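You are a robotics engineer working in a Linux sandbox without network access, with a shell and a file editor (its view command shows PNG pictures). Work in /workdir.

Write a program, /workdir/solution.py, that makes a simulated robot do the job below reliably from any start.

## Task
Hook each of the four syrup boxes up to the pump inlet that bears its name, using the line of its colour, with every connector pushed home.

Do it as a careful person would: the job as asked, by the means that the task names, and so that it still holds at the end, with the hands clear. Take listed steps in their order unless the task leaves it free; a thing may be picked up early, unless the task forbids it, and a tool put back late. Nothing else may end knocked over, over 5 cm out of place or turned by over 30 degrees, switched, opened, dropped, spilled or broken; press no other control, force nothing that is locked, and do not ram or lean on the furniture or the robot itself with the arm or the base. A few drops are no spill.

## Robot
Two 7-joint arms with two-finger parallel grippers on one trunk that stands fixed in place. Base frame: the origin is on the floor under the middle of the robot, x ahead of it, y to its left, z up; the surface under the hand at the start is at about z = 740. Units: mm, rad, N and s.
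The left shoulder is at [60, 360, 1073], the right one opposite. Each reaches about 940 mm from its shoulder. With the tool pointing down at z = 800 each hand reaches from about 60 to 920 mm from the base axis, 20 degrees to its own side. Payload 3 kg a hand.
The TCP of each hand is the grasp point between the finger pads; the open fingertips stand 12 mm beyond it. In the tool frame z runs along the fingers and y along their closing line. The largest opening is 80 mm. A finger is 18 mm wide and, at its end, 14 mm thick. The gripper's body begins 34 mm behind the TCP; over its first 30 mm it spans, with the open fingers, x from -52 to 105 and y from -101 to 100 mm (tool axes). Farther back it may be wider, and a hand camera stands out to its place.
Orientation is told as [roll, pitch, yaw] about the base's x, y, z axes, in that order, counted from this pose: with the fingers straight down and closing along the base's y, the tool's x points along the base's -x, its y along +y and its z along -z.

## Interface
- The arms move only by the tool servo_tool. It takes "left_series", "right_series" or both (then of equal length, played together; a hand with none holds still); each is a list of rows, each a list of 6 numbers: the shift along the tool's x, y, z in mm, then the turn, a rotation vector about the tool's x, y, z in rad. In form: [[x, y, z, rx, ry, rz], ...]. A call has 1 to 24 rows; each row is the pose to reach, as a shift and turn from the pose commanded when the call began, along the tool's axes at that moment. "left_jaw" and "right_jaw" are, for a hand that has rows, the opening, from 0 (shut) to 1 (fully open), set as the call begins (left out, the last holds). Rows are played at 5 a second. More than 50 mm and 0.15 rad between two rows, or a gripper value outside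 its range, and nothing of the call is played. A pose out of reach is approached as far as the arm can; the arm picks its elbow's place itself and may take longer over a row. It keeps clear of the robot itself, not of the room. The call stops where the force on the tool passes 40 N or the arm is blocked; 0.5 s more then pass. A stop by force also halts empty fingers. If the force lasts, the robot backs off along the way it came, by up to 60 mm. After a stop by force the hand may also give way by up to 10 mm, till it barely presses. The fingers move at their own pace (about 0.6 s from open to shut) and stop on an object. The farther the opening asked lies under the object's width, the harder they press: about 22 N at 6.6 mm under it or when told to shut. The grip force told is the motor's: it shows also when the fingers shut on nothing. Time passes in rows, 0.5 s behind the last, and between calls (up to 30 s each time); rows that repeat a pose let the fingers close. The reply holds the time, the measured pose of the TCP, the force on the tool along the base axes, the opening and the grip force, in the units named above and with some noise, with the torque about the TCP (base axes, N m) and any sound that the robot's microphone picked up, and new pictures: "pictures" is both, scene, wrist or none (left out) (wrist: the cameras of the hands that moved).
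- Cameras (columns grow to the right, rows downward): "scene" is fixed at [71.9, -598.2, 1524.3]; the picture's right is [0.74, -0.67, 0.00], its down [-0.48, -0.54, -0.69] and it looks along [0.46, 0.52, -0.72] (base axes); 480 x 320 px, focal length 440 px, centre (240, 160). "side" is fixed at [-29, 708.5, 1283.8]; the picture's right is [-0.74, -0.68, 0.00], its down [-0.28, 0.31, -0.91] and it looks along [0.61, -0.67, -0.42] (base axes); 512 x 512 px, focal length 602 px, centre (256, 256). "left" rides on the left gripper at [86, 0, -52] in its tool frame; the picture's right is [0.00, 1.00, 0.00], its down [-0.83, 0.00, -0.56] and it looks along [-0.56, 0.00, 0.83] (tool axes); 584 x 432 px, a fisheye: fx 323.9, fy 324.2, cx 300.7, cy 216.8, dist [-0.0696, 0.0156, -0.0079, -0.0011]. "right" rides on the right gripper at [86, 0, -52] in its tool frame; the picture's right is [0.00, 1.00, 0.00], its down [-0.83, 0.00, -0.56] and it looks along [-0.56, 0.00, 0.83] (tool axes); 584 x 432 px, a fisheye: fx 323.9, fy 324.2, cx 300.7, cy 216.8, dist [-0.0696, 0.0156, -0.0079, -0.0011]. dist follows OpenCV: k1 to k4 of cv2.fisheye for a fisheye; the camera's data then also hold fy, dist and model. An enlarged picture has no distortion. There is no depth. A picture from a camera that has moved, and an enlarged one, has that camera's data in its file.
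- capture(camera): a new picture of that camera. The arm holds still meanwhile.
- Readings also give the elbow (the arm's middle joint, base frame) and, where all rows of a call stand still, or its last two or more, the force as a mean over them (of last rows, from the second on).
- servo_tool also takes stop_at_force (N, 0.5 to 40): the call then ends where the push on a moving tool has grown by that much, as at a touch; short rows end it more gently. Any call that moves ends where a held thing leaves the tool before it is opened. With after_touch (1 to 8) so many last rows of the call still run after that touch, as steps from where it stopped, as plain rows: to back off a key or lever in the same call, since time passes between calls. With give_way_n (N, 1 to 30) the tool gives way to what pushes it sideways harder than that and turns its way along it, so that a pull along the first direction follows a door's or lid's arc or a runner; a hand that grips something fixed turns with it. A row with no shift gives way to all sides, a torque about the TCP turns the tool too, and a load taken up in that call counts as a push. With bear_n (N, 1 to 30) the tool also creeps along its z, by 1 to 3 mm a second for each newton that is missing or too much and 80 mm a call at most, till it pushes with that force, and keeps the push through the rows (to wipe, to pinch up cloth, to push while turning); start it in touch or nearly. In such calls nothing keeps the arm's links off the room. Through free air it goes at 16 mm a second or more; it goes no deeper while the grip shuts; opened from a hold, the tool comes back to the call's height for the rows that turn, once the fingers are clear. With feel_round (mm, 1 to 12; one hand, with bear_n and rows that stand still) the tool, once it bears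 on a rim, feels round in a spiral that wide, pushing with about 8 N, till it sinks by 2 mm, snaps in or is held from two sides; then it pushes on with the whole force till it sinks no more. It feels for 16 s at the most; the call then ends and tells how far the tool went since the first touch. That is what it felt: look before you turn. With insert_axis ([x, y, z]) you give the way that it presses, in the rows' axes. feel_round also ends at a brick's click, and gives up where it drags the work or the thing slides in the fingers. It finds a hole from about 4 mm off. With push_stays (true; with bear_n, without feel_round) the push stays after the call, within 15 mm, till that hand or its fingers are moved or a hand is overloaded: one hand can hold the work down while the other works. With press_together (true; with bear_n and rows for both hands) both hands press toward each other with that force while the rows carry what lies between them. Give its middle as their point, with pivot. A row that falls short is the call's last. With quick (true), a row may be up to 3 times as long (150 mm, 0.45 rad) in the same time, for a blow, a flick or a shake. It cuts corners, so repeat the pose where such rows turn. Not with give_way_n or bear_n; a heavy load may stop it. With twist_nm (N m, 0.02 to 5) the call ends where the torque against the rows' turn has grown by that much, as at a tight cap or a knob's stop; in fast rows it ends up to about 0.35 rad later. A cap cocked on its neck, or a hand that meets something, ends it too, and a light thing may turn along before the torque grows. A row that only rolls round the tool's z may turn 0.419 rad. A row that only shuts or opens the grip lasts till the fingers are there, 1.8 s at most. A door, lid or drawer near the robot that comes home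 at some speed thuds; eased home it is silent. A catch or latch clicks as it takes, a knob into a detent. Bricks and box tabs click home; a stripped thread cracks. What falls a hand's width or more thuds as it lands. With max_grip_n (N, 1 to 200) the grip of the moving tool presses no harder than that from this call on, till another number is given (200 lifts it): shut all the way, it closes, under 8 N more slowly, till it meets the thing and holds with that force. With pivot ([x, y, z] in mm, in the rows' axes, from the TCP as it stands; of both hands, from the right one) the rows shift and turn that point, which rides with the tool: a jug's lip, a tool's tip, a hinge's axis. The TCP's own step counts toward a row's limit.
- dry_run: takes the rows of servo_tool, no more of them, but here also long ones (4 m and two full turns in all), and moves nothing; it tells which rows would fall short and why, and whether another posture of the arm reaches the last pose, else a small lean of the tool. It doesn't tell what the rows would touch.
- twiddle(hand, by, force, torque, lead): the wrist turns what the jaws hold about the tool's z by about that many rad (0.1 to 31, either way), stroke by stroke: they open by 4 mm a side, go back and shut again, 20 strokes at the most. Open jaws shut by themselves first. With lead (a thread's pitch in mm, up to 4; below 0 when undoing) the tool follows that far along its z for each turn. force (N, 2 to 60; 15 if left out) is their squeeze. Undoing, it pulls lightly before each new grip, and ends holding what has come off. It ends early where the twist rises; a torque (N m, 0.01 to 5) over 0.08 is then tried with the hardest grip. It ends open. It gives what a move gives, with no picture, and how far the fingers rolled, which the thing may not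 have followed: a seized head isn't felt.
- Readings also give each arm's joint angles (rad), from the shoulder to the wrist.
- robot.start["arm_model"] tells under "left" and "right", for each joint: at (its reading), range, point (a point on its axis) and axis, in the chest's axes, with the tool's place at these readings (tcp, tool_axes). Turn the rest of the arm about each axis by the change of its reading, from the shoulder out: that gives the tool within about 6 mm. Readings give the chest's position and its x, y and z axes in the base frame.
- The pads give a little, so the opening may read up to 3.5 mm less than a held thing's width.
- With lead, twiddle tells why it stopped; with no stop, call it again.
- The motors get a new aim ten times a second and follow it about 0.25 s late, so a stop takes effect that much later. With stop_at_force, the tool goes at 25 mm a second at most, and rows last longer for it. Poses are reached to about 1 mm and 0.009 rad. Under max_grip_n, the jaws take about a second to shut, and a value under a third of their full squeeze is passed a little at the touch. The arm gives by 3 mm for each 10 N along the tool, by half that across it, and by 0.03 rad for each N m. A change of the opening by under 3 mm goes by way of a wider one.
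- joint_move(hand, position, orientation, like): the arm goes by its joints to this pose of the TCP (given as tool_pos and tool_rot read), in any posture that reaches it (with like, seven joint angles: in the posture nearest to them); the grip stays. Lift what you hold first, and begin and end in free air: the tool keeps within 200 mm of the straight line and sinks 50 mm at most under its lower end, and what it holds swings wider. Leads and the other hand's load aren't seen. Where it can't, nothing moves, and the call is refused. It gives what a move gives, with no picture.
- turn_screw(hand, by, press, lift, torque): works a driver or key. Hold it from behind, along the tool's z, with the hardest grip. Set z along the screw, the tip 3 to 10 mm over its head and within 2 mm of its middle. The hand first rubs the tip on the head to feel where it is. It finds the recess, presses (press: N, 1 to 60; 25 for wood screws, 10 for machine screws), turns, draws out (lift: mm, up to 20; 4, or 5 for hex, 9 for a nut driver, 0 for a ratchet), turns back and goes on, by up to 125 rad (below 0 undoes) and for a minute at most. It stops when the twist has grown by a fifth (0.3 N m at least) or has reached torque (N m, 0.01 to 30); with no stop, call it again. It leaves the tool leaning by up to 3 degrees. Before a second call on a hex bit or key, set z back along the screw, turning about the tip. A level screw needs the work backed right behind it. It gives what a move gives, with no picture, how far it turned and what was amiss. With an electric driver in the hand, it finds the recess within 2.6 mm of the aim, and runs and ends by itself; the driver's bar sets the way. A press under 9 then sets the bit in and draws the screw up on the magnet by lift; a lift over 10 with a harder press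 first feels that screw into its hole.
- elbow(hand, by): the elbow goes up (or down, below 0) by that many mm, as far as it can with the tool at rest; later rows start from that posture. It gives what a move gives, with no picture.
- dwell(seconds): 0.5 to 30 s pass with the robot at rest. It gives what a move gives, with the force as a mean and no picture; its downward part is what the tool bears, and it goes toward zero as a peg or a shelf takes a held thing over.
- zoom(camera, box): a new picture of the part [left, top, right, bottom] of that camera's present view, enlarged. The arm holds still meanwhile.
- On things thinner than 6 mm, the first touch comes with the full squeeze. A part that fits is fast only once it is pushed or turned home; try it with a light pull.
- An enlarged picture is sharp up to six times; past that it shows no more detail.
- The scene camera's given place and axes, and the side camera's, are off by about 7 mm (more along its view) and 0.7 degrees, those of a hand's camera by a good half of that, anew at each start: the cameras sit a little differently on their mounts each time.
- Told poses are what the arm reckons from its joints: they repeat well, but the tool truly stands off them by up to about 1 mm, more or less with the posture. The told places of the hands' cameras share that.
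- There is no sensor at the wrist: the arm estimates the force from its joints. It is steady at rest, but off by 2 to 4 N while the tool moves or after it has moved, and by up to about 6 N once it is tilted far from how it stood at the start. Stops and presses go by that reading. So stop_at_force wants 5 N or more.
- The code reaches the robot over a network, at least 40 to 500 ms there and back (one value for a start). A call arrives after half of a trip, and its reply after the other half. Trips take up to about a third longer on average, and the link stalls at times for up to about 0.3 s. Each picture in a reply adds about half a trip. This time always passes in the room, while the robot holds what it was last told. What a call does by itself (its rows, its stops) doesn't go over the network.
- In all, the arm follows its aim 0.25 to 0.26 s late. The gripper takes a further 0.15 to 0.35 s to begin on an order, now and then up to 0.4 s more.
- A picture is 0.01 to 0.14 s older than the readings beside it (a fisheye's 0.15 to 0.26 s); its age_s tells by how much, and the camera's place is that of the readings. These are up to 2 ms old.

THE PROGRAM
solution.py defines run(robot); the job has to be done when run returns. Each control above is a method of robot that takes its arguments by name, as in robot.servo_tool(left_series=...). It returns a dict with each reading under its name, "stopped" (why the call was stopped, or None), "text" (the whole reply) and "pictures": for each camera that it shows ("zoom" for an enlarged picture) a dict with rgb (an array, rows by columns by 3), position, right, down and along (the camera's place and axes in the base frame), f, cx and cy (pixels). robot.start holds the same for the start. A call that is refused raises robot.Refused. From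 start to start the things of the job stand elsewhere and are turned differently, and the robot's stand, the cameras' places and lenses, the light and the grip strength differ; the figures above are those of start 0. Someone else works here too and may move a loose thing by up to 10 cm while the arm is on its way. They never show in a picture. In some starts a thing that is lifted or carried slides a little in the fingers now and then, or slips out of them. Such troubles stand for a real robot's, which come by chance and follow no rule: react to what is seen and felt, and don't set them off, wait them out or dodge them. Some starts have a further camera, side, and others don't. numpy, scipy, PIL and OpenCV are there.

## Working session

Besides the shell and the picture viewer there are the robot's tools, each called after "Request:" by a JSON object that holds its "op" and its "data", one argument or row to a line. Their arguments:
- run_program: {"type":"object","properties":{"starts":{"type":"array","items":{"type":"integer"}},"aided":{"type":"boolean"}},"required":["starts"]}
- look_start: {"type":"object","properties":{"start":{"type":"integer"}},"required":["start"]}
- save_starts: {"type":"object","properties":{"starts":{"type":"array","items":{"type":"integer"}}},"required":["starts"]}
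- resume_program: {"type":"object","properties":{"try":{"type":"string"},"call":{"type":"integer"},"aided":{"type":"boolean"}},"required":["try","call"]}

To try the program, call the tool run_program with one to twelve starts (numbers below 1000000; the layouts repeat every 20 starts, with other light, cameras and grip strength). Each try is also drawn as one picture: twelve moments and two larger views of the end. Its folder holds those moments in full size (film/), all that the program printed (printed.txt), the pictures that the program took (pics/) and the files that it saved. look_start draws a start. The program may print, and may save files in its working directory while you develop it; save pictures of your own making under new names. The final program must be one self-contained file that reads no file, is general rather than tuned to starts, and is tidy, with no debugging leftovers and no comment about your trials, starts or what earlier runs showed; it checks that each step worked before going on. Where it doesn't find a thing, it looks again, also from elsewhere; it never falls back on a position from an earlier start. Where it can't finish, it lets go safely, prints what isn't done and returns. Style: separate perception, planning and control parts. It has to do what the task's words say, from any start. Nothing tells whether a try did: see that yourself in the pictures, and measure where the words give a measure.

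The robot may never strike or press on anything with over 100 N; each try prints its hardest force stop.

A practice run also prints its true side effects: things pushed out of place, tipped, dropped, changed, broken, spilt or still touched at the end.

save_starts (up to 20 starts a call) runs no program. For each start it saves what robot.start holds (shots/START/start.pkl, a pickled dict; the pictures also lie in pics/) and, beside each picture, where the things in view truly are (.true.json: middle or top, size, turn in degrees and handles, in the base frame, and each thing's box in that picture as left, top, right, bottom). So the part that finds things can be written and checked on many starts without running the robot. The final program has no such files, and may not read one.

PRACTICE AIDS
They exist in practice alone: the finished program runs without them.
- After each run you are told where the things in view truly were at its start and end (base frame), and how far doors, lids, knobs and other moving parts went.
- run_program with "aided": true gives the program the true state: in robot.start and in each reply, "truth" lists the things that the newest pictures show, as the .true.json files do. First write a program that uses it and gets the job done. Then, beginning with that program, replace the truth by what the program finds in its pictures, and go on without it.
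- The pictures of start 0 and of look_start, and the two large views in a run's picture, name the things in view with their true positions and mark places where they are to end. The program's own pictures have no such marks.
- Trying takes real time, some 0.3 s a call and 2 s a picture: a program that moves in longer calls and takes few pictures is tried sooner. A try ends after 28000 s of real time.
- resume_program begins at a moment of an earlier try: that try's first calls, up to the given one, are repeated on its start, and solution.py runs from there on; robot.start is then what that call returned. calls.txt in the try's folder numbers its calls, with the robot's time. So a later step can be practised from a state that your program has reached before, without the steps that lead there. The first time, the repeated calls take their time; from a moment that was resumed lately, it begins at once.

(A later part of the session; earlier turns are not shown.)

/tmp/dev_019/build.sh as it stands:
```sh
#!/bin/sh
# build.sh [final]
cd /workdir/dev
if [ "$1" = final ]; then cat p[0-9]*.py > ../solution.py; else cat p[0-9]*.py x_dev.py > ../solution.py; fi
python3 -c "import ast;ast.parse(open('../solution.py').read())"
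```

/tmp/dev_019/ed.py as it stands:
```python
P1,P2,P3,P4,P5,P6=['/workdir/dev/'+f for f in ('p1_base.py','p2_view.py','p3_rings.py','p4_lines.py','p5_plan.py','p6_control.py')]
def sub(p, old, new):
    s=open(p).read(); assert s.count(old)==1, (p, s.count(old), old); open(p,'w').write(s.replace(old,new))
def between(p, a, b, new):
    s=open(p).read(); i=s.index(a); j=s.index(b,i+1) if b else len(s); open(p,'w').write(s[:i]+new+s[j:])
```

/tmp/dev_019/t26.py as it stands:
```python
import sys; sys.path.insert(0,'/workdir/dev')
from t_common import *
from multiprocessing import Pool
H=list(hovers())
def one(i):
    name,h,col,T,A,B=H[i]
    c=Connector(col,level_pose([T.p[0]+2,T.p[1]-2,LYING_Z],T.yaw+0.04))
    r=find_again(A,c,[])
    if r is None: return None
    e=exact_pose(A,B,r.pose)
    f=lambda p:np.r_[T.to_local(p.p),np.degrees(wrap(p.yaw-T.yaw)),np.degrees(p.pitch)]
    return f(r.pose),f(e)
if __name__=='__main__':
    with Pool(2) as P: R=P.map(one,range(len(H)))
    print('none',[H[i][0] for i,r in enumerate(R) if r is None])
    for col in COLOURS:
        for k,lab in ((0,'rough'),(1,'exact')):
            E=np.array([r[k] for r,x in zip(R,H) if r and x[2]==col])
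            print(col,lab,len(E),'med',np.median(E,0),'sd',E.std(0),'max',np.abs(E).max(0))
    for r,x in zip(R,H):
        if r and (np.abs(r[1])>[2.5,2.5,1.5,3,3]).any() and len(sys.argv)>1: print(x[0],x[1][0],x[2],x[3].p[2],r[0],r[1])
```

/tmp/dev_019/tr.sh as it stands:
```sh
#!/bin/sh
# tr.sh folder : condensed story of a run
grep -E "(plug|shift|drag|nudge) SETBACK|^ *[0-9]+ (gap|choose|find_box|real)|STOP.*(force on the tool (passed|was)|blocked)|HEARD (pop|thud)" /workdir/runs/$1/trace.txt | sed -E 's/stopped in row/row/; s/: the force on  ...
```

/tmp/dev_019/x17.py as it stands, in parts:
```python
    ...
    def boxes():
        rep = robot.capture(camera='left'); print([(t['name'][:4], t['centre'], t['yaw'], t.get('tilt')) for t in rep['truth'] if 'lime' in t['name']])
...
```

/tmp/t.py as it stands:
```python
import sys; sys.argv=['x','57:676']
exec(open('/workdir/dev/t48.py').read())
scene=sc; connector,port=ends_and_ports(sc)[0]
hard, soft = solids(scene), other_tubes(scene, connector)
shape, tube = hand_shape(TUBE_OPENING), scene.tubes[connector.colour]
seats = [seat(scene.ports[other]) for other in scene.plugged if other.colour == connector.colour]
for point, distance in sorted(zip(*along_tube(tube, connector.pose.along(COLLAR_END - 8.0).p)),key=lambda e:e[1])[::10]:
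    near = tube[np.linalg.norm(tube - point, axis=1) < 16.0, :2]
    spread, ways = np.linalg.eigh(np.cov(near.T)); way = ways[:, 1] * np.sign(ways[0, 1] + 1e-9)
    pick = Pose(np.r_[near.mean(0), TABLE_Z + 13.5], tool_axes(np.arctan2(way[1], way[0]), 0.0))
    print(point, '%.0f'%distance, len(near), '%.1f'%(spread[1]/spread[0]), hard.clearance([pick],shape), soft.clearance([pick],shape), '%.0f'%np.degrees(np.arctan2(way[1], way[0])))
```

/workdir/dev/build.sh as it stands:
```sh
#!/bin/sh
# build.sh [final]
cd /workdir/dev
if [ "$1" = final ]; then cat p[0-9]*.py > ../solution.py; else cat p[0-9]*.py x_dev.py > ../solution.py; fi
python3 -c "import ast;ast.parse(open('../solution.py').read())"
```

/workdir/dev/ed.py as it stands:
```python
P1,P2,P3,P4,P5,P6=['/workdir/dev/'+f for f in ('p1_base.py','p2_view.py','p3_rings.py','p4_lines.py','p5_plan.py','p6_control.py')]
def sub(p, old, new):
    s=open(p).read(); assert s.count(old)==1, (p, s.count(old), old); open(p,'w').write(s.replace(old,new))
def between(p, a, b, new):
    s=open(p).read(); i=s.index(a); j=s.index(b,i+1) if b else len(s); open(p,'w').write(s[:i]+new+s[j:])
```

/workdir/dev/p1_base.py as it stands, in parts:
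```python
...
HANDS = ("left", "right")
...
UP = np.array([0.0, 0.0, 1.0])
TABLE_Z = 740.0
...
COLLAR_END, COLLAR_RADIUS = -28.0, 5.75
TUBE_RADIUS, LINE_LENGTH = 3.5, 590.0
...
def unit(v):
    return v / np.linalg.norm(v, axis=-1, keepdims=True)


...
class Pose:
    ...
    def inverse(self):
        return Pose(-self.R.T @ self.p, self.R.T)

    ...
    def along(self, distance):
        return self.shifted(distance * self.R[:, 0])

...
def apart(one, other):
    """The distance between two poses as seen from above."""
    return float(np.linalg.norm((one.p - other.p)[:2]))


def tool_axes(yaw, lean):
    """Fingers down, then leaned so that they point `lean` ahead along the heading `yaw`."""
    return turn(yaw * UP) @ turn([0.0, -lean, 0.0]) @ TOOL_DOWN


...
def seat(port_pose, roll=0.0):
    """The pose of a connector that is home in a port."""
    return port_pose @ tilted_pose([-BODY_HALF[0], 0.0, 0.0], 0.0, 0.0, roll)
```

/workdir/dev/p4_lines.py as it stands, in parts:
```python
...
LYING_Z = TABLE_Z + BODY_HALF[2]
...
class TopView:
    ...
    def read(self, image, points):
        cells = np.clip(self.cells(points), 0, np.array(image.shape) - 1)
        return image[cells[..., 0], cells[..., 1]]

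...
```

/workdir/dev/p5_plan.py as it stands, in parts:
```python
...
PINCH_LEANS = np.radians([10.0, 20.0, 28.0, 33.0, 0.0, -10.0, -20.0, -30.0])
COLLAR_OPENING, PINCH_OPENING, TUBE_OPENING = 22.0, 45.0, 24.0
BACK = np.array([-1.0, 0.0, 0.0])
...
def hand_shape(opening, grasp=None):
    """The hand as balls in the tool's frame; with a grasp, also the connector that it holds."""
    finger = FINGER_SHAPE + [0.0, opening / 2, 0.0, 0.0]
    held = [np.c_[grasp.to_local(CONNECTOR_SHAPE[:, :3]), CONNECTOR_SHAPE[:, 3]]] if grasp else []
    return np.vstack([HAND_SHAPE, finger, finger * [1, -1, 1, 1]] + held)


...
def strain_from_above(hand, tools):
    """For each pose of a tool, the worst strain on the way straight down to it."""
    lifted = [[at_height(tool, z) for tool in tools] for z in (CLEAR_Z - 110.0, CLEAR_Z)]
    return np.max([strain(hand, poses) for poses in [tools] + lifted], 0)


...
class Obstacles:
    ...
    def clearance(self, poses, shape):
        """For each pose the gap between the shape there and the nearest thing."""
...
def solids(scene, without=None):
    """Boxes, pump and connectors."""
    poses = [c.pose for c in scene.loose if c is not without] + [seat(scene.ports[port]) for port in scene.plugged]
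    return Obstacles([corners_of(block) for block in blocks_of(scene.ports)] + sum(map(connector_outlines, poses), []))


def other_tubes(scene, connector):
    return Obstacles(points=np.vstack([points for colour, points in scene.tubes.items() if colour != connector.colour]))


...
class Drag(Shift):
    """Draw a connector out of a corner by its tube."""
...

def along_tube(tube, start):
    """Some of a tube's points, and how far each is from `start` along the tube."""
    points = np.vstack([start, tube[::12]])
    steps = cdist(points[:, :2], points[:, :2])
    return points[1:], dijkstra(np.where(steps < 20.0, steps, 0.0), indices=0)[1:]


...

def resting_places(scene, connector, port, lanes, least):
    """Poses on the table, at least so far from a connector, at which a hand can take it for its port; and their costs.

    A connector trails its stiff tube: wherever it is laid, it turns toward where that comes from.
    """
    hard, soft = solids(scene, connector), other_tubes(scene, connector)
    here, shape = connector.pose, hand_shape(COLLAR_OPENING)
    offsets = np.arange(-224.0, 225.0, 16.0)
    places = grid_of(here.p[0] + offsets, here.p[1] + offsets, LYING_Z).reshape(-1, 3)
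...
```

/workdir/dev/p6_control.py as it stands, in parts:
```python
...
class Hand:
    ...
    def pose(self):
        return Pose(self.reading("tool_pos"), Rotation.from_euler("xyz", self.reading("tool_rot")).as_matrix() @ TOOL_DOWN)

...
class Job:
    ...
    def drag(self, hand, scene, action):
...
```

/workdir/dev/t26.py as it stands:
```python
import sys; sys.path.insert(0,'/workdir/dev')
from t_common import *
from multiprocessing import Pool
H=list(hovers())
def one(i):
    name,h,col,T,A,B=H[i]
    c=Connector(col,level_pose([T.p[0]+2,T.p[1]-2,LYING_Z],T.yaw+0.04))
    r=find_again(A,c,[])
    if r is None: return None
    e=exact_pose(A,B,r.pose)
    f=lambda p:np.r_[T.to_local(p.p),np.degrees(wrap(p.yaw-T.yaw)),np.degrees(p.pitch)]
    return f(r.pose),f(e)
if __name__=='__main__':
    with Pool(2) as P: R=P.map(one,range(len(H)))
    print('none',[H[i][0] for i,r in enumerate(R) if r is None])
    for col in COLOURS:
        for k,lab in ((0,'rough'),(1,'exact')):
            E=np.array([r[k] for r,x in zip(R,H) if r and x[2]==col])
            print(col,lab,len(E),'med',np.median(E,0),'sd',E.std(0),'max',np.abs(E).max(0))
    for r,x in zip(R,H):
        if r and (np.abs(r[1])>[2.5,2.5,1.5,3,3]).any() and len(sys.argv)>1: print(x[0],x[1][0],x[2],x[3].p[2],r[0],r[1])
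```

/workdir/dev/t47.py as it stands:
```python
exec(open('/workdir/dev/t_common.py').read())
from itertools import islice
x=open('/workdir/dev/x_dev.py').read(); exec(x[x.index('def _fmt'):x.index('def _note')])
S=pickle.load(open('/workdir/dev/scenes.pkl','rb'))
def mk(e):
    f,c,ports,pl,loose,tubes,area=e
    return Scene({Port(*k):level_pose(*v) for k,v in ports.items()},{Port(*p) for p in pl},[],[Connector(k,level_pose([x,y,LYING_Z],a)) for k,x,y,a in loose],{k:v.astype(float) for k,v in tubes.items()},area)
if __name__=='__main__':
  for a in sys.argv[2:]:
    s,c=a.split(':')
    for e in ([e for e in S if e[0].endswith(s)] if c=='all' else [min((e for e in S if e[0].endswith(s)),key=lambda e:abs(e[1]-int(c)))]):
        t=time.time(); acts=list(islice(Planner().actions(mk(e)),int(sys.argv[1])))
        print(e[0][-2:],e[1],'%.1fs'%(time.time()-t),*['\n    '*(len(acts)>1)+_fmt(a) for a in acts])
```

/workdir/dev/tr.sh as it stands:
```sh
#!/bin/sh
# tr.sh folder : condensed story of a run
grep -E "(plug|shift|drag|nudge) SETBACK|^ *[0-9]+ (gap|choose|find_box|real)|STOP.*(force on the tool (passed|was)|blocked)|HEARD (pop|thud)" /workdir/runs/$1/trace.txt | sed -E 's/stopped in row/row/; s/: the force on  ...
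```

```bash
cd /workdir/dev; cp /tmp/t.py t49.py; python3 t49.py
```

```text
Scene(green 504 465 y93) {Port(kind='pump', colour='red'), Port(kind='pump', colour='brown'), Port(kind='pump', colour='orange'), Port(kind='box', colour='red'), Port(kind='pump', colour='green'), Port(kind='box', colour='brown'), Port(kind='box', colour='orange')}
Port(kind='box', colour='green') Connector(green P(504.0 465.0 751.0 y93.0 p0.0 r0)) 384 384 [520.81]
[508.41 426.14 743.8 ] 4 276 7.5 [-36.7] [-8.5] 75
[512.48 421.06 743.8 ] 10 309 9.6 [-35.5] [-8.5] 76
[509.43 411.91 743.8 ] 17 292 10.4 [-30.7] [-8.5] 76
[509.43 399.72 743.8 ] 30 273 11.7 [-25.32] [-6.38] 78
[501.3  458.66 743.8 ] 37 260 1.7 [-40.] [3.58] 81
[511.46 461.71 743.8 ] 43 361 2.2 [-40.] [9.53] 65
[506.38 381.43 743.8 ] 48 251 13.4 [-30.7] [-0.5] 79
[500.28 378.38 743.8 ] 51 256 13.6 [-35.2] [-0.38] 78
[515.52 473.91 743.8 ] 56 323 1.7 [-40.] [1.48] -81
[501.3  364.15 743.8 ] 65 243 13.9 [-40.] [1.56] 71
[493.17 351.95 743.8 ] 79 249 15.4 [-40.] [7.5] 67
[485.04 336.71 743.8 ] 96 260 12.1 [-38.5] [14.23] 71
[481.99 324.52 743.8 ] 108 261 12.9 [-35.5] [14.46] 78
[483.  311.3 743.8] 121 256 14.0 [-35.5] [14.66] 79
[475.89 297.08 743.8 ] 136 257 13.3 [-35.5] [16.85] 73
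[474.87 279.8  743.8 ] 153 237 13.5 [-34.] [18.22] 60
[464.71 266.59 743.8 ] 169 227 13.8 [-28.61] [14.69] 39
[447.44 261.51 743.8 ] 183 238 14.6 [-16.91] [-0.29] 38
[437.27 250.33 743.8 ] 198 217 20.1 [-7.88] [-3.52] 45
[425.08 234.07 743.8 ] 218 216 18.5 [-8.5] [-8.5] 44
[411.87 223.91 743.8 ] 234 236 16.6 [-3.82] [-8.5] 48
[400.69 215.78 743.8 ] 248 220 13.9 [-5.26] [-8.5] 64
[396.62 199.52 743.8 ] 263 227 16.0 [-6.65] [-8.5] 81
[397.64 179.19 743.8 ] 281 237 15.8 [-6.65] [-8.5] 79
[395.61 164.96 743.8 ] 296 230 16.6 [-0.29] [-4.] 80
[393.57 151.75 743.8 ] 309 215 18.4 [-1.18] [-4.] -89
[396.62 129.39 743.8 ] 331 232 14.7 [2.97] [-1.5] -83
[394.59 116.18 743.8 ] 344 171 7.4 [-5.26] [-8.5] 89
[396.3   77.44 748.  ] 383 228 9.3 [-5.54] [-8.5] 88
[399.29  65.4  748.  ] 395 285 16.3 [4.46] [-6.38] -80
[400.97  49.81 752.2 ] 411 202 14.9 [4.78] [-8.5] -70
[412.95  35.03 760.6 ] 428 249 13.6 [5.97] [-8.5] -49
[423.09  24.88 764.8 ] 442 255 11.9 [4.76] [-8.5] -46
[432.24  17.37 773.2 ] 454 264 12.1 [-2.35] [-8.5] -41
[436.16   4.73 777.4 ] 466 254 11.5 [-5.26] [-8.5] -36
[449.27   0.67 781.6 ] 478 279 14.0 [-6.38] [-8.5] -25
[461.15  -5.19 785.8 ] 490 279 15.8 [-7.42] [-8.5] -15
[474.57  -4.59 790.  ] 502 274 19.0 [-8.5] [-8.5] -9
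[488.24  -9.15 790.  ] 516 183 9.7 [-8.5] [-8.5] 2
```

```bash
cd /workdir/dev; cat > /tmp/e.py <<'EOF'
exec(open('ed.py').read())
between(P5,'def along_tube','def resting_places','''def free_stretches(tube, start):
    """Where a tube lies straight on the table: the place, its heading and how far along the tube from `start`."""
    points = np.vstack([start, tube[::16]])
    steps = cdist(points[:, :2], points[:, :2])
    for point, distance in zip(points, dijkstra(np.where(steps < 20.0, steps, 0.0), indices=0)):
        near = tube[np.linalg.norm(tube - point, axis=1) < 16.0, :2]
        if len(near) > 100 and 15.0 < distance < 380.0 and point[2] < LYING_Z:
            spread, ways = np.linalg.eigh(np.cov(near.T))
            if spread[1] > 6.0 * spread[0]:
                yield np.r_[near.mean(0), TABLE_Z], np.arctan2(ways[1, 1], ways[0, 1]), distance


def drags_for(scene, connector, port):
    """Places at which to take the connector's tube, each with a pull away from the connector and from the boxes."""
    hard, soft = solids(scene), other_tubes(scene, connector)
    shape = np.vstack([hand_shape(opening) for opening in (TUBE_OPENING, TUBE_OPENING / 3)])
    seats = [seat(scene.ports[other]) for other in scene.plugged if other.colour == connector.colour]
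    drags = []
    for place, yaw, distance in free_stretches(scene.tubes[connector.colour], connector.pose.along(COLLAR_END - 8.0).p):
        for skew, back in product((0.0, 0.4, -0.4, 0.7, -0.7), (0.9, 0.5, 0.1)):
            pick = Pose(place + 13.5 * UP, tool_axes(np.arctan(np.tan(yaw + skew)), 0.0))
            pull = (80.0 + 0.2 * distance) * unit(unit((place - connector.pose.p) * [1, 1, 0]) + back * BACK)
            goal = Pose(np.r_[np.clip((place + pull)[:2], *scene.area), pick.p[2] + 3.0], pick.R)
            taut = any(apart(goal, end) > max(apart(pick, end), LINE_LENGTH - distance - 120.0) for end in seats)
            room = hard.clearance([pick, goal], shape).min() if apart(pick, goal) > 30.0 and not taut else 0.0
            if room >= 6.0:
                crowded = max(4.0 - soft.clearance([pick], shape)[0], 0)
                cost = 0.3 * distance + 30.0 * (1.0 + abs(skew) - back) + max(20.0 - room, 0) + 12.0 * crowded
                drags += [Drag(hand, port, connector, connector.pose.inverse() @ pick,
                               cost + strain_from_above(hand, [pick, goal]).max(), goal) for hand in HANDS]
    return sorted(drags, key=lambda drag: drag.cost)[:60:10]


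''')
sub(P5,'22.0, 45.0, 24.0','22.0, 45.0, 34.0')
EOF
python3 /tmp/e.py; sed -i 's/^    pts,d=along_tube.*$//; s/^    print(port, _fmt(con), len(pts).*/    print(port, _fmt(con))/' t48.py; time python3 t48.py 57:450 | head -9;  python3 t48.py 57:676; sh tr.sh 019_start57 170 | head -90
```

```text
Scene(green 503 457 y75; brown 397 -290 y-105; red 326 222 y81; orange 292 -293 y-84) {Port(kind='pump', colour='red'), Port(kind='pump', colour='green'), Port(kind='pump', colour='orange'), Port(kind='pump', colour='brown')}
Port(kind='box', colour='green') Connector(green P(503.0 457.0 751.0 y75.0 p0.0 r0))
   Drag left box:green at 503 457 y75 grasp y-1 l-0 cost 89 goal 330 164 f74 l-0
   Drag left box:green at 503 457 y75 grasp y-1 l-0 cost 102 goal 342 143 f74 l-0
   Drag right box:green at 503 457 y75 grasp y-1 l-0 cost 112 goal 341 142 f74 l-0
   Drag left box:green at 503 457 y75 grasp y-158 l-0 cost 117 goal 318 118 f-83 l-0
   Drag right box:green at 503 457 y75 grasp y-1 l-0 cost 121 goal 375 127 f74 l-0
   Drag left box:green at 503 457 y75 grasp y-162 l-0 cost 123 goal 342 87 f-87 l-0
Port(kind='box', colour='brown') Connector(brown P(397.0 -290.0 751.0 y-105.0 p0.0 r0))
Scene(green 504 465 y93) {Port(kind='box', colour='red'), Port(kind='pump', colour='red'), Port(kind='pump', colour='green'), Port(kind='box', colour='brown'), Port(kind='box', colour='orange'), Port(kind='pump', colour='orange'), Port(kind='pump', colour='brown')}
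Port(kind='box', colour='green') Connector(green P(504.0 465.0 751.0 y93.0 p0.0 r0))
   Drag left box:green at 504 465 y93 grasp y-89 l-0 cost 144 goal 322 159 f4 l-0
   Drag left box:green at 504 465 y93 grasp y-89 l-0 cost 155 goal 318 156 f4 l-0
   Drag right box:green at 504 465 y93 grasp y-89 l-0 cost 163 goal 338 141 f4 l-0
   Drag left box:green at 504 465 y93 grasp y-71 l-0 cost 171 goal 334 138 f22 l-0
   Drag left box:green at 504 465 y93 grasp y-70 l-0 cost 174 goal 330 134 f23 l-0
   Drag left box:green at 504 465 y93 grasp y-89 l-0 cost 176 goal 365 119 f4 l-0
 35 choose  -> [right Tug(pump:green green P(488 -149 y-87)) pinch-100,-33 P(362 -149 y-109) [P(302 -62 797 y150 p-33 r180) P(258 -141 797 y150 p-33 r180)])]
 87 shift SETBACK the right hand was held up on its way
131 choose  -> [right Tug(pump:green green P(372 -133 y-108)) pinch-90,-10 P(372 -105 y-110) [P(223 -2 800 y134 p-10 r180) P(158 -65 800 y134 p-10 r180)])]
190 choose  -> [left Shift(pump:orange orange P(252 400 y93)) pinch90,30 P(266 246 y91))]
216 choose  -> [right Plug(pump:orange orange P(268 245 y93)) lean-23 0.44)]
255 choose  -> [right Plug(pump:green green P(376 -106 y-105)) lean-23 0.00)]
282 plug SETBACK the connector didn't click home
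291 choose  -> [right Plug(pump:green green P(376 -83 y-96)) lean-23 0.00)]
329 choose  -> [left Plug(pump:brown brown P(366 349 y93)) lean-23 0.00)]
363 choose  -> [right Shift(pump:red red P(343 -313 y-87)) pinch-90,10 P(343 -257 y-86))]
386 choose  -> [right Shift(pump:red red P(337 -280 y-123)) pinch-80,10 P(337 -336 y-118))]
413 choose  -> [right Plug(pump:red red P(336 -339 y-105)) lean-19 0.00)]
451 choose  -> [right Plug(box:orange orange P(292 -292 y-84)) lean-23 -0.35)]
488 choose  -> [left Shift(box:green green P(503 457 y75)) pinch110,-28 P(405 443 y95))]
554 shift SETBACK the left hand has no way to go
563 choose  -> [right Shift(box:brown brown P(397 -290 y-102)) pinch-90,-10 P(327 -178 y-127))]
586 choose  -> [right Shift(box:brown brown P(339 -239 y-123)) pinch-90,0 P(325 -281 y-121))]
609 choose  -> [right Plug(box:brown brown P(326 -285 y-108)) lean-23 -0.44)]
644 choose  -> [left Plug(box:red red P(323 221 y60)) lean-23 -0.35)]
676 choose  -> [None None]
684 find_box box:green P(497 306 y-10) -> P(497 305 y-11)
690 find_box box:brown P(470 -272 789 y-1) -> P(470 -272 789 y-1)
696 find_box box:orange P(518 -126 789 y0) -> P(518 -126 789 y0)
700 choose  -> [None None]
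706 choose  -> [None None]
714 find_box box:green P(497 305 y-11) -> P(497 306 y-10)
720 find_box box:brown P(470 -272 789 y-1) -> P(470 -272 789 y-1)
726 find_box box:red P(528 454 789 y13) -> P(528 454 789 y13)
732 find_box box:orange P(518 -126 789 y0) -> P(518 -126 789 y0)
736 choose  -> [None None]
739 gap pump:red -> 0.45
742 gap pump:orange -> 0.43
745 gap box:red -> 0.53
750 gap box:brown -> 0.41
753 gap box:orange -> 0.43
756 gap pump:green -> 0.29
759 gap pump:brown -> 0.49
765 real 2236 s, cpu 70 s
real	0m5.554s
user	0m5.610s
sys	0m0.132s
```

```bash
cd /workdir/dev; time python3 t26.py 2>&1 | tail -5; sh build.sh; cp -r /workdir/dev /tmp/dev_020
```

```text
brown exact 13 med [-0.1   0.58 -0.    0.02  0.  ] sd [0.45 0.75 0.   0.3  0.  ] max [0.87 1.73 0.   0.51 0.01]
red rough 25 med [-0.2   0.95 -0.    0.01  0.  ] sd [0.73 0.61 0.78 0.4  0.  ] max [1.54 1.71 4.   1.13 0.  ]
red exact 25 med [-0.84  0.41 -0.   -0.04  0.  ] sd [0.67 0.6  0.32 0.42 0.32] max [1.74 1.44 1.62 0.98 1.66]
orange rough 64 med [-0.03  0.66 -0.   -0.04  0.  ] sd [0.86 0.72 0.24 0.31 0.  ] max [2.23 2.04 1.   0.76 0.  ]
orange exact 64 med [-0.19  0.61  0.   -0.05  0.  ] sd [0.8  0.72 0.24 0.36 0.  ] max [1.7  1.96 1.   0.99 0.01]
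real	0m15.132s
user	0m24.012s
sys	0m2.300s
```

Request:
{"op": "run_program", "data": {
  "starts": [64,77,61,70,72,62,60,66,65,69],
  "aided": true
}}

```text
start 64: the program ran to its end; ended at 1406 s after 630 calls; force stops 0; side effects: none; picture: runs/020_start64/film.png
truly, at the start (base frame, mm): orange syrup line middle [259.0, -60.0, 744.0]; orange connector middle [232.0, 227.0, 751.0], turned -10.0 degrees; orange connector middle [343.0, -339.0, 751.0], turned -169.0 degrees; red syrup line middle [297.0, 56.0, 744.0]; red connector middle [253.0, 347.0, 751.0], turned 4.0 degrees; red connector middle [286.0, -232.0, 751.0], turned 163.0 degrees; brown syrup line middle [413.0, 120.0, 744.0]; brown connector middle [396.0, 413.0, 751.0], turned 2.0 degrees; brown connector middle [361.0, -162.0, 751.0], turned 151.0 degrees; green syrup line middle [382.0, 48.0, 745.0]; green connector middle [362.0, 310.0, 751.0], turned -31.0 degrees; green connector middle [449.0, -218.0, 751.0], turned 172.0 degrees; orange syrup box middle [611.0, -175.0, 835.0], turned -86.0 degrees; tea syrup box middle [546.0, -310.0, 835.0], turned -88.0 degrees; lime syrup box middle [609.0, 246.0, 835.0], turned -94.0 degrees; cola syrup box middle [544.0, 386.0, 835.0], turned -91.0 degrees
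truly, at the end (base frame, mm): orange syrup line middle [380.0, -43.0, 763.0]; orange connector middle [520.0, 123.0, 790.0], turned -90.0 degrees; orange connector middle [511.0, -182.0, 791.0], turned -84.0 degrees; red syrup line middle [367.0, 183.0, 763.0]; red connector middle [444.0, 388.0, 790.0], turned -90.0 degrees; red connector middle [520.0, 63.0, 790.0], turned -90.0 degrees; brown syrup line middle [386.0, -95.0, 765.0]; brown connector middle [520.0, 3.0, 790.0], turned -90.0 degrees; brown connector middle [446.0, -313.0, 790.0], turned 90.0 degrees; green syrup line middle [378.0, 100.0, 760.0]; green connector middle [509.0, 252.0, 790.0], turned -93.0 degrees; green connector middle [520.0, -57.0, 790.0], turned -90.0 degrees; cola syrup box middle [545.0, 387.0, 835.0], turned -91.0 degrees; tea syrup box middle [546.0, -310.0, 835.0], turned -88.0 degrees; lime syrup box middle [609.0, 246.0, 835.0], turned -94.0 degrees; orange syrup box middle [611.0, -175.0, 835.0], turned -86.0 degrees

start 77: the program ran to its end; ended at 2150 s after 972 calls; force stops 1, the hardest at 40 N; side effects: none; picture: runs/020_start77/film.png
truly, at the start (base frame, mm): orange syrup line middle [268.0, 108.0, 744.0]; orange connector middle [253.0, 402.0, 751.0], turned 3.0 degrees; orange connector middle [280.0, -187.0, 751.0], turned -177.0 degrees; red syrup line middle [338.0, -19.0, 744.0]; red connector middle [330.0, 276.0, 751.0], turned 1.0 degrees; red connector middle [342.0, -314.0, 751.0], turned -179.0 degrees; brown syrup line middle [376.0, 62.0, 744.0]; brown connector middle [366.0, 357.0, 751.0], turned 2.0 degrees; brown connector middle [383.0, -233.0, 751.0], turned -178.0 degrees; green syrup line middle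 [485.0, 143.0, 744.0]; green connector middle [482.0, 435.0, 751.0], turned -9.0 degrees; green connector middle [487.0, -151.0, 751.0], turned 180.0 degrees; lime syrup box middle [583.0, 293.0, 837.0], turned -102.0 degrees; orange syrup box middle [604.0, -126.0, 835.0], turned -89.0 degrees; cola syrup box middle [610.0, 475.0, 835.0], turned -76.0 degrees; tea syrup box middle [555.0, -275.0, 835.0], turned -91.0 degrees
truly, at the end (base frame, mm): orange syrup line middle [374.0, 20.0, 762.0]; orange connector middle [520.0, 173.0, 790.0], turned -90.0 degrees; orange connector middle [503.0, -127.0, 789.0], turned -90.0 degrees; red syrup line middle [396.0, 263.0, 758.0]; red connector middle [513.0, 451.0, 789.0], turned -76.0 degrees; red connector middle [519.0, 113.0, 790.0], turned -90.0 degrees; brown syrup line middle [357.0, -88.0, 762.0]; brown connector middle [520.0, 53.0, 790.0], turned -90.0 degrees; brown connector middle [455.0, -273.0, 790.0], turned -92.0 degrees; green syrup line middle [390.0, 192.0, 762.0]; green connector middle [492.0, 365.0, 790.0], turned -118.0 degrees; green connector middle [520.0, -7.0, 790.0], turned -90.0 degrees; lime syrup box middle [580.0, 317.0, 835.0], turned -118.0 degrees; tea syrup box middle [556.0, -275.0, 835.0], turned -91.0 degrees; cola syrup box middle [610.0, 475.0, 835.0], turned -76.0 degrees; orange syrup box middle [604.0, -126.0, 835.0], turned -89.0 degrees
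Trying again: the left hand was held up on its way.
Trying again: the connector didn't click home.
Trying again: the fingers missed the green connector's collar.
Trying again: the fingers can't get down to the green connector's collar.
Trying again: the fingers can't get down to the green connector's collar.
Trying again: the fingers can't get down to the green connector's collar.
Trying again: the fingers missed the green connector's collar.
Trying again: the fingers missed the green connector's collar.

start 61: the program ran to its end; ended at 1684 s after 849 calls; force stops 0; side effects: none; picture: runs/020_start61/film.png
truly, at the start (base frame, mm): orange syrup line middle [262.0, 91.0, 744.0]; orange connector middle [241.0, 386.0, 751.0], turned 4.0 degrees; orange connector middle [279.0, -203.0, 751.0], turned -176.0 degrees; red syrup line middle [335.0, 8.0, 744.0]; red connector middle [333.0, 303.0, 751.0], turned 0.0 degrees; red connector middle [332.0, -287.0, 751.0], turned 180.0 degrees; brown syrup line middle [474.0, -43.0, 744.0]; brown connector middle [481.0, 253.0, 751.0], turned -4.0 degrees; brown connector middle [477.0, -338.0, 751.0], turned -178.0 degrees; green syrup line middle [456.0, 192.0, 744.0]; green connector middle [468.0, 487.0, 751.0], turned -3.0 degrees; green connector middle [439.0, -103.0, 751.0], turned 177.0 degrees; orange syrup box middle [585.0, -126.0, 835.0], turned -100.0 degrees; cola syrup box middle [600.0, 437.0, 835.0], turned -91.0 degrees; lime syrup box middle [610.0, 291.0, 835.0], turned -94.0 degrees; tea syrup box middle [607.0, -301.0, 835.0], turned -114.0 degrees
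truly, at the end (base frame, mm): orange syrup line middle [361.0, 45.0, 763.0]; orange connector middle [520.0, 173.0, 790.0], turned -90.0 degrees; orange connector middle [486.0, -109.0, 790.0], turned -100.0 degrees; red syrup line middle [394.0, 236.0, 765.0]; red connector middle [500.0, 439.0, 790.0], turned -90.0 degrees; red connector middle [520.0, 113.0, 790.0], turned -90.0 degrees; brown syrup line middle [395.0, -55.0, 761.0]; brown connector middle [520.0, 53.0, 790.0], turned -91.0 degrees; brown connector middle [516.0, -260.0, 790.0], turned -114.0 degrees; green syrup line middle [379.0, 145.0, 760.0]; green connector middle [510.0, 298.0, 790.0], turned -94.0 degrees; green connector middle [520.0, -7.0, 790.0], turned -90.0 degrees; cola syrup box middle [600.0, 437.0, 835.0], turned -91.0 degrees; tea syrup box middle [607.0, -301.0, 835.0], turned -114.0 degrees; lime syrup box middle [610.0, 291.0, 835.0], turned -94.0 degrees; orange syrup box middle [585.0, -126.0, 835.0], turned -100.0 degrees

start 70: the program ran to its end; ended at 1288 s after 643 calls; force stops 0; side effects: none; picture: runs/020_start70/film.png
truly, at the start (base frame, mm): orange syrup line middle [260.0, -77.0, 744.0]; orange connector middle [254.0, 218.0, 751.0], turned 1.0 degrees; orange connector middle [262.0, -372.0, 751.0], turned -179.0 degrees; red syrup line middle [286.0, 118.0, 744.0]; red connector middle [260.0, 411.0, 751.0], turned 5.0 degrees; red connector middle [309.0, -177.0, 751.0], turned -175.0 degrees; brown syrup line middle [449.0, 135.0, 744.0]; brown connector middle [421.0, 429.0, 751.0], turned 5.0 degrees; brown connector middle [472.0, -159.0, 751.0], turned -175.0 degrees; green syrup line middle [390.0, 77.0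, 744.0]; green connector middle [377.0, 372.0, 751.0], turned 2.0 degrees; green connector middle [399.0, -218.0, 751.0], turned -178.0 degrees; orange syrup box middle [597.0, -172.0, 835.0], turned -86.0 degrees; lime syrup box middle [612.0, 254.0, 835.0], turned -81.0 degrees; tea syrup box middle [602.0, -332.0, 835.0], turned -84.0 degrees; cola syrup box middle [596.0, 433.0, 835.0], turned -72.0 degrees
truly, at the end (base frame, mm): orange syrup line middle [388.0, -65.0, 764.0]; orange connector middle [520.0, 123.0, 790.0], turned -90.0 degrees; orange connector middle [497.0, -179.0, 789.0], turned -86.0 degrees; red syrup line middle [399.0, 183.0, 761.0]; red connector middle [501.0, 402.0, 790.0], turned -72.0 degrees; red connector middle [520.0, 63.0, 790.0], turned -90.0 degrees; brown syrup line middle [405.0, -126.0, 769.0]; brown connector middle [520.0, 3.0, 790.0], turned -90.0 degrees; brown connector middle [503.0, -342.0, 790.0], turned -85.0 degrees; green syrup line middle [406.0, 37.0, 765.0]; green connector middle [513.0, 239.0, 789.0], turned -82.0 degrees; green connector middle [520.0, -57.0, 790.0], turned -90.0 degrees; cola syrup box middle [596.0, 433.0, 835.0], turned -72.0 degrees; tea syrup box middle [602.0, -332.0, 835.0], turned -84.0 degrees; lime syrup box middle [612.0, 254.0, 835.0], turned -81.0 degrees; orange syrup box middle [598.0, -172.0, 835.0], turned -86.0 degrees
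Trying again: the hand has no room at the brown connector.

start 72: the program ran to its end; ended at 948 s after 486 calls; force stops 0; side effects: none; picture: runs/020_start72/film.png
truly, at the start (base frame, mm): orange syrup line middle [265.0, -138.0, 744.0]; orange connector middle [238.0, 155.0, 751.0], turned 5.0 degrees; orange connector middle [288.0, -433.0, 751.0], turned -175.0 degrees; red syrup line middle [329.0, -44.0, 744.0]; red connector middle [332.0, 251.0, 751.0], turned -1.0 degrees; red connector middle [323.0, -339.0, 751.0], turned 179.0 degrees; brown syrup line middle [390.0, -140.0, 745.0]; brown connector middle [407.0, 155.0, 755.0], turned -5.0 degrees; brown connector middle [377.0, -435.0, 751.0], turned 178.0 degrees; green syrup line middle [424.0, -27.0, 744.0]; green connector middle [381.0, 265.0, 751.0], turned 8.0 degrees; green connector middle [462.0, -320.0, 751.0], turned -172.0 degrees; orange syrup box middle [603.0, -281.0, 835.0], turned -98.0 degrees; tea syrup box middle [613.0, -434.0, 835.0], turned -88.0 degrees; lime syrup box middle [609.0, 154.0, 835.0], turned -86.0 degrees; cola syrup box middle [574.0, 325.0, 835.0], turned -62.0 degrees
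truly, at the end (base frame, mm): orange syrup line middle [371.0, -111.0, 761.0]; orange connector middle [520.0, 23.0, 790.0], turned -90.0 degrees; orange connector middle [503.0, -267.0, 789.0], turned -98.0 degrees; red syrup line middle [375.0, 77.0, 762.0]; red connector middle [486.0, 278.0, 790.0], turned -62.0 degrees; red connector middle [520.0, -37.0, 790.0], turned -90.0 degrees; brown syrup line middle [386.0, -265.0, 760.0]; brown connector middle [520.0, -97.0, 790.0], turned -90.0 degrees; brown connector middle [513.0, -437.0, 789.0], turned -88.0 degrees; green syrup line middle [384.0, 15.0, 759.0]; green connector middle [509.0, 147.0, 790.0], turned -86.0 degrees; green connector middle [520.0, -157.0, 790.0], turned -90.0 degrees; cola syrup box middle [574.0, 325.0, 835.0], turned -62.0 degrees; tea syrup box middle [613.0, -434.0, 835.0], turned -88.0 degrees; orange syrup box middle [603.0, -281.0, 835.0], turned -98.0 degrees; lime syrup box middle [609.0, 154.0, 835.0], turned -86.0 degrees

start 62: the program ran to its end; ended at 874 s after 385 calls; force stops 0; side effects: none; picture: runs/020_start62/film.png
truly, at the start (base frame, mm): orange syrup line middle [370.0, 41.0, 744.0]; orange connector middle [422.0, 331.0, 751.0], turned -10.0 degrees; orange connector middle [320.0, -250.0, 751.0], turned 170.0 degrees; red syrup line middle [369.0, -96.0, 746.0]; red connector middle [364.0, 199.0, 751.0], turned 0.0 degrees; red connector middle [366.0, -391.0, 751.0], turned -180.0 degrees; brown syrup line middle [446.0, -153.0, 746.0]; brown connector middle [431.0, 140.0, 751.0], turned 3.0 degrees; brown connector middle [468.0, -445.0, 751.0], turned -178.0 degrees; green syrup line middle [452.0, -109.0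, 746.0]; green connector middle [502.0, 180.0, 751.0], turned -9.0 degrees; green connector middle [409.0, -399.0, 751.0], turned 171.0 degrees; lime syrup box middle [638.0, 165.0, 835.0], turned -88.0 degrees; orange syrup box middle [616.0, -266.0, 835.0], turned -103.0 degrees; cola syrup box middle [640.0, 309.0, 835.0], turned -83.0 degrees; tea syrup box middle [643.0, -468.0, 835.0], turned -124.0 degrees
truly, at the end (base frame, mm): orange syrup line middle [403.0, -82.0, 761.0]; orange connector middle [570.0, 23.0, 790.0], turned -90.0 degrees; orange connector middle [519.0, -244.0, 790.0], turned -103.0 degrees; red syrup line middle [422.0, 123.0, 763.0]; red connector middle [540.0, 298.0, 790.0], turned -84.0 degrees; red connector middle [570.0, -37.0, 790.0], turned -90.0 degrees; brown syrup line middle [429.0, -230.0, 761.0]; brown connector middle [570.0, -97.0, 790.0], turned -90.0 degrees; brown connector middle [560.0, -412.0, 790.0], turned -124.0 degrees; green syrup line middle [426.0, -21.0, 759.0]; green connector middle [538.0, 161.0, 790.0], turned -88.0 degrees; green connector middle [570.0, -157.0, 790.0], turned -90.0 degrees; cola syrup box middle [640.0, 309.0, 835.0], turned -83.0 degrees; orange syrup box middle [616.0, -266.0, 835.0], turned -103.0 degrees; tea syrup box middle [643.0, -468.0, 835.0], turned -124.0 degrees; lime syrup box middle [638.0, 165.0, 835.0], turned -88.0 degrees

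start 60: the program ran to its end; ended at 987 s after 446 calls; force stops 0; side effects: none; picture: runs/020_start60/film.png
truly, at the start (base frame, mm): orange syrup line middle [431.0, -97.0, 744.0]; orange connector middle [382.0, 194.0, 751.0], turned 10.0 degrees; orange connector middle [481.0, -388.0, 751.0], turned -171.0 degrees; red syrup line middle [490.0, 58.0, 747.0]; red connector middle [462.0, 351.0, 751.0], turned 1.0 degrees; red connector middle [542.0, -232.0, 755.0], turned -169.0 degrees; brown syrup line middle [515.0, -73.0, 744.0]; brown connector middle [493.0, 222.0, 751.0], turned 4.0 degrees; brown connector middle [532.0, -367.0, 751.0], turned -176.0 degrees; green syrup line middle [589.0, 108.0, 744.0]; green connector middle [603.0, 402.0, 751.0], turned -3.0 degrees; green connector middle [570.0, -187.0, 751.0], turned 177.0 degrees; orange syrup box middle [723.0, -213.0, 835.0], turned -91.0 degrees; tea syrup box middle [756.0, -361.0, 835.0], turned -88.0 degrees; lime syrup box middle [725.0, 188.0, 835.0], turned -80.0 degrees; cola syrup box middle [763.0, 360.0, 835.0], turned -88.0 degrees
truly, at the end (base frame, mm): orange syrup line middle [512.0, -82.0, 763.0]; orange connector middle [670.0, 73.0, 790.0], turned -90.0 degrees; orange connector middle [623.0, -214.0, 790.0], turned -90.0 degrees; red syrup line middle [560.0, 136.0, 772.0]; red connector middle [662.0, 357.0, 789.0], turned -88.0 degrees; red connector middle [670.0, 13.0, 790.0], turned -89.0 degrees; brown syrup line middle [555.0, -157.0, 763.0]; brown connector middle [670.0, -47.0, 790.0], turned -90.0 degrees; brown connector middle [656.0, -365.0, 790.0], turned -88.0 degrees; green syrup line middle [513.0, 41.0, 756.0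]; green connector middle [627.0, 170.0, 790.0], turned -80.0 degrees; green connector middle [670.0, -107.0, 790.0], turned -90.0 degrees; tea syrup box middle [756.0, -361.0, 835.0], turned -88.0 degrees; cola syrup box middle [763.0, 360.0, 835.0], turned -88.0 degrees; orange syrup box middle [723.0, -214.0, 835.0], turned -90.0 degrees; lime syrup box middle [725.0, 188.0, 835.0], turned -80.0 degrees
Trying again: the left hand was held up on its way.

start 66: the program ran to its end; ended at 1182 s after 483 calls; force stops 0; side effects: none; picture: runs/020_start66/film.png
truly, at the start (base frame, mm): orange syrup line middle [377.0, -41.0, 744.0]; orange connector middle [335.0, 251.0, 751.0], turned 8.0 degrees; orange connector middle [416.0, -334.0, 751.0], turned -172.0 degrees; red syrup line middle [395.0, 120.0, 745.0]; red connector middle [394.0, 415.0, 751.0], turned 0.0 degrees; red connector middle [385.0, -176.0, 754.0], turned 178.0 degrees; brown syrup line middle [435.0, 40.0, 745.0]; brown connector middle [458.0, 335.0, 751.0], turned -5.0 degrees; brown connector middle [418.0, -254.0, 756.0], turned 178.0 degrees; green syrup line middle [521.0, 41.0, 744.0]; green connector middle [544.0, 335.0, 751.0], turned -5.0 degrees; green connector middle [493.0, -253.0, 751.0], turned 175.0 degrees; orange syrup box middle [690.0, -176.0, 835.0], turned -74.0 degrees; lime syrup box middle [690.0, 230.0, 835.0], turned -94.0 degrees; tea syrup box middle [698.0, -380.0, 835.0], turned -122.0 degrees; cola syrup box middle [694.0, 430.0, 835.0], turned -62.0 degrees
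truly, at the end (base frame, mm): orange syrup line middle [476.0, -48.0, 763.0]; orange connector middle [620.0, 123.0, 790.0], turned -90.0 degrees; orange connector middle [594.0, -204.0, 790.0], turned -74.0 degrees; red syrup line middle [486.0, 182.0, 762.0]; red connector middle [605.0, 383.0, 790.0], turned -62.0 degrees; red connector middle [620.0, 63.0, 790.0], turned -90.0 degrees; brown syrup line middle [484.0, -135.0, 761.0]; brown connector middle [620.0, 3.0, 790.0], turned -90.0 degrees; brown connector middle [613.0, -327.0, 790.0], turned -122.0 degrees; green syrup line middle [471.0, 99.0, 759.0]; green connector middle [590.0, 237.0, 791.0], turned -94.0 degrees; green connector middle [620.0, -57.0, 790.0], turned -90.0 degrees; tea syrup box middle [698.0, -380.0, 835.0], turned -122.0 degrees; cola syrup box middle [694.0, 430.0, 835.0], turned -62.0 degrees; lime syrup box middle [690.0, 230.0, 835.0], turned -94.0 degrees; orange syrup box middle [690.0, -176.0, 835.0], turned -74.0 degrees

start 65: the program ran to its end; ended at 955 s after 445 calls; force stops 0; side effects: none; picture: runs/020_start65/film.png
truly, at the start (base frame, mm): orange syrup line middle [366.0, 36.0, 744.0]; orange connector middle [370.0, 331.0, 751.0], turned -1.0 degrees; orange connector middle [356.0, -259.0, 751.0], turned 179.0 degrees; red syrup line middle [461.0, 163.0, 744.0]; red connector middle [531.0, 448.0, 751.0], turned -16.0 degrees; red connector middle [411.0, -128.0, 751.0], turned 168.0 degrees; brown syrup line middle [502.0, -92.0, 744.0]; brown connector middle [492.0, 201.0, 751.0], turned 4.0 degrees; brown connector middle [507.0, -386.0, 751.0], turned -178.0 degrees; green syrup line middle [556.0, 60.0, 744.0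]; green connector middle [564.0, 354.0, 751.0], turned -8.0 degrees; green connector middle [575.0, -234.0, 751.0], turned -174.0 degrees; lime syrup box middle [660.0, 261.0, 835.0], turned -82.0 degrees; orange syrup box middle [715.0, -192.0, 835.0], turned -85.0 degrees; tea syrup box middle [720.0, -332.0, 835.0], turned -90.0 degrees; cola syrup box middle [685.0, 424.0, 835.0], turned -75.0 degrees
truly, at the end (base frame, mm): orange syrup line middle [492.0, -44.0, 768.0]; orange connector middle [620.0, 123.0, 790.0], turned -90.0 degrees; orange connector middle [616.0, -200.0, 790.0], turned -85.0 degrees; red syrup line middle [497.0, 173.0, 763.0]; red connector middle [588.0, 398.0, 790.0], turned -75.0 degrees; red connector middle [620.0, 63.0, 790.0], turned -89.0 degrees; brown syrup line middle [516.0, -115.0, 763.0]; brown connector middle [620.0, 3.0, 790.0], turned -90.0 degrees; brown connector middle [620.0, -331.0, 789.0], turned -91.0 degrees; green syrup line middle [485.0, 80.0, 759.0]; green connector middle [561.0, 246.0, 790.0], turned -82.0 degrees; green connector middle [619.0, -57.0, 790.0], turned -90.0 degrees; cola syrup box middle [685.0, 424.0, 835.0], turned -75.0 degrees; lime syrup box middle [660.0, 261.0, 835.0], turned -82.0 degrees; tea syrup box middle [720.0, -332.0, 835.0], turned -90.0 degrees; orange syrup box middle [716.0, -192.0, 835.0], turned -85.0 degrees

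start 69: the program ran to its end; ended at 1451 s after 650 calls; force stops 1, the hardest at 40 N; side effects: none; picture: runs/020_start69/film.png
truly, at the start (base frame, mm): orange syrup line middle [393.0, -159.0, 745.0]; orange connector middle [343.0, 122.0, 751.0], turned 28.0 degrees; orange connector middle [397.0, -453.0, 751.0], turned -179.0 degrees; red syrup line middle [399.0, 14.0, 746.0]; red connector middle [369.0, 307.0, 751.0], turned 1.0 degrees; red connector middle [441.0, -277.0, 751.0], turned -172.0 degrees; brown syrup line middle [547.0, -60.0, 744.0]; brown connector middle [488.0, 230.0, 751.0], turned 9.0 degrees; brown connector middle [583.0, -353.0, 751.0], turned -171.0 degrees; green syrup line middle [499.0, -98.0, 746.0]; green connector middle [546.0, 179.0, 751.0], turned 8.0 degrees; green connector middle [523.0, -368.0, 751.0], turned -146.0 degrees; lime syrup box middle [662.0, 140.0, 835.0], turned -92.0 degrees; cola syrup box middle [698.0, 322.0, 835.0], turned -74.0 degrees; orange syrup box middle [709.0, -288.0, 835.0], turned -104.0 degrees; tea syrup box middle [720.0, -432.0, 835.0], turned -90.0 degrees
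truly, at the end (base frame, mm): orange syrup line middle [479.0, -134.0, 762.0]; orange connector middle [620.0, 23.0, 790.0], turned -89.0 degrees; orange connector middle [612.0, -264.0, 790.0], turned -104.0 degrees; red syrup line middle [486.0, 91.0, 761.0]; red connector middle [602.0, 293.0, 789.0], turned -74.0 degrees; red connector middle [620.0, -37.0, 790.0], turned -90.0 degrees; brown syrup line middle [524.0, -209.0, 766.0]; brown connector middle [620.0, -97.0, 790.0], turned -90.0 degrees; brown connector middle [619.0, -432.0, 789.0], turned -91.0 degrees; green syrup line middle [500.0, -71.0, 763.0]; green connector middle [562.0, 144.0, 790.0], turned -91.0 degrees; green connector middle [620.0, -157.0, 790.0], turned -90.0 degrees; cola syrup box middle [699.0, 322.0, 835.0], turned -74.0 degrees; tea syrup box middle [720.0, -432.0, 835.0], turned -90.0 degrees; orange syrup box middle [709.0, -288.0, 835.0], turned -104.0 degrees; lime syrup box middle [662.0, 141.0, 835.0], turned -92.0 degrees
Trying again: the left hand was held up on its way.
Trying again: the right hand was held up on its way.
```

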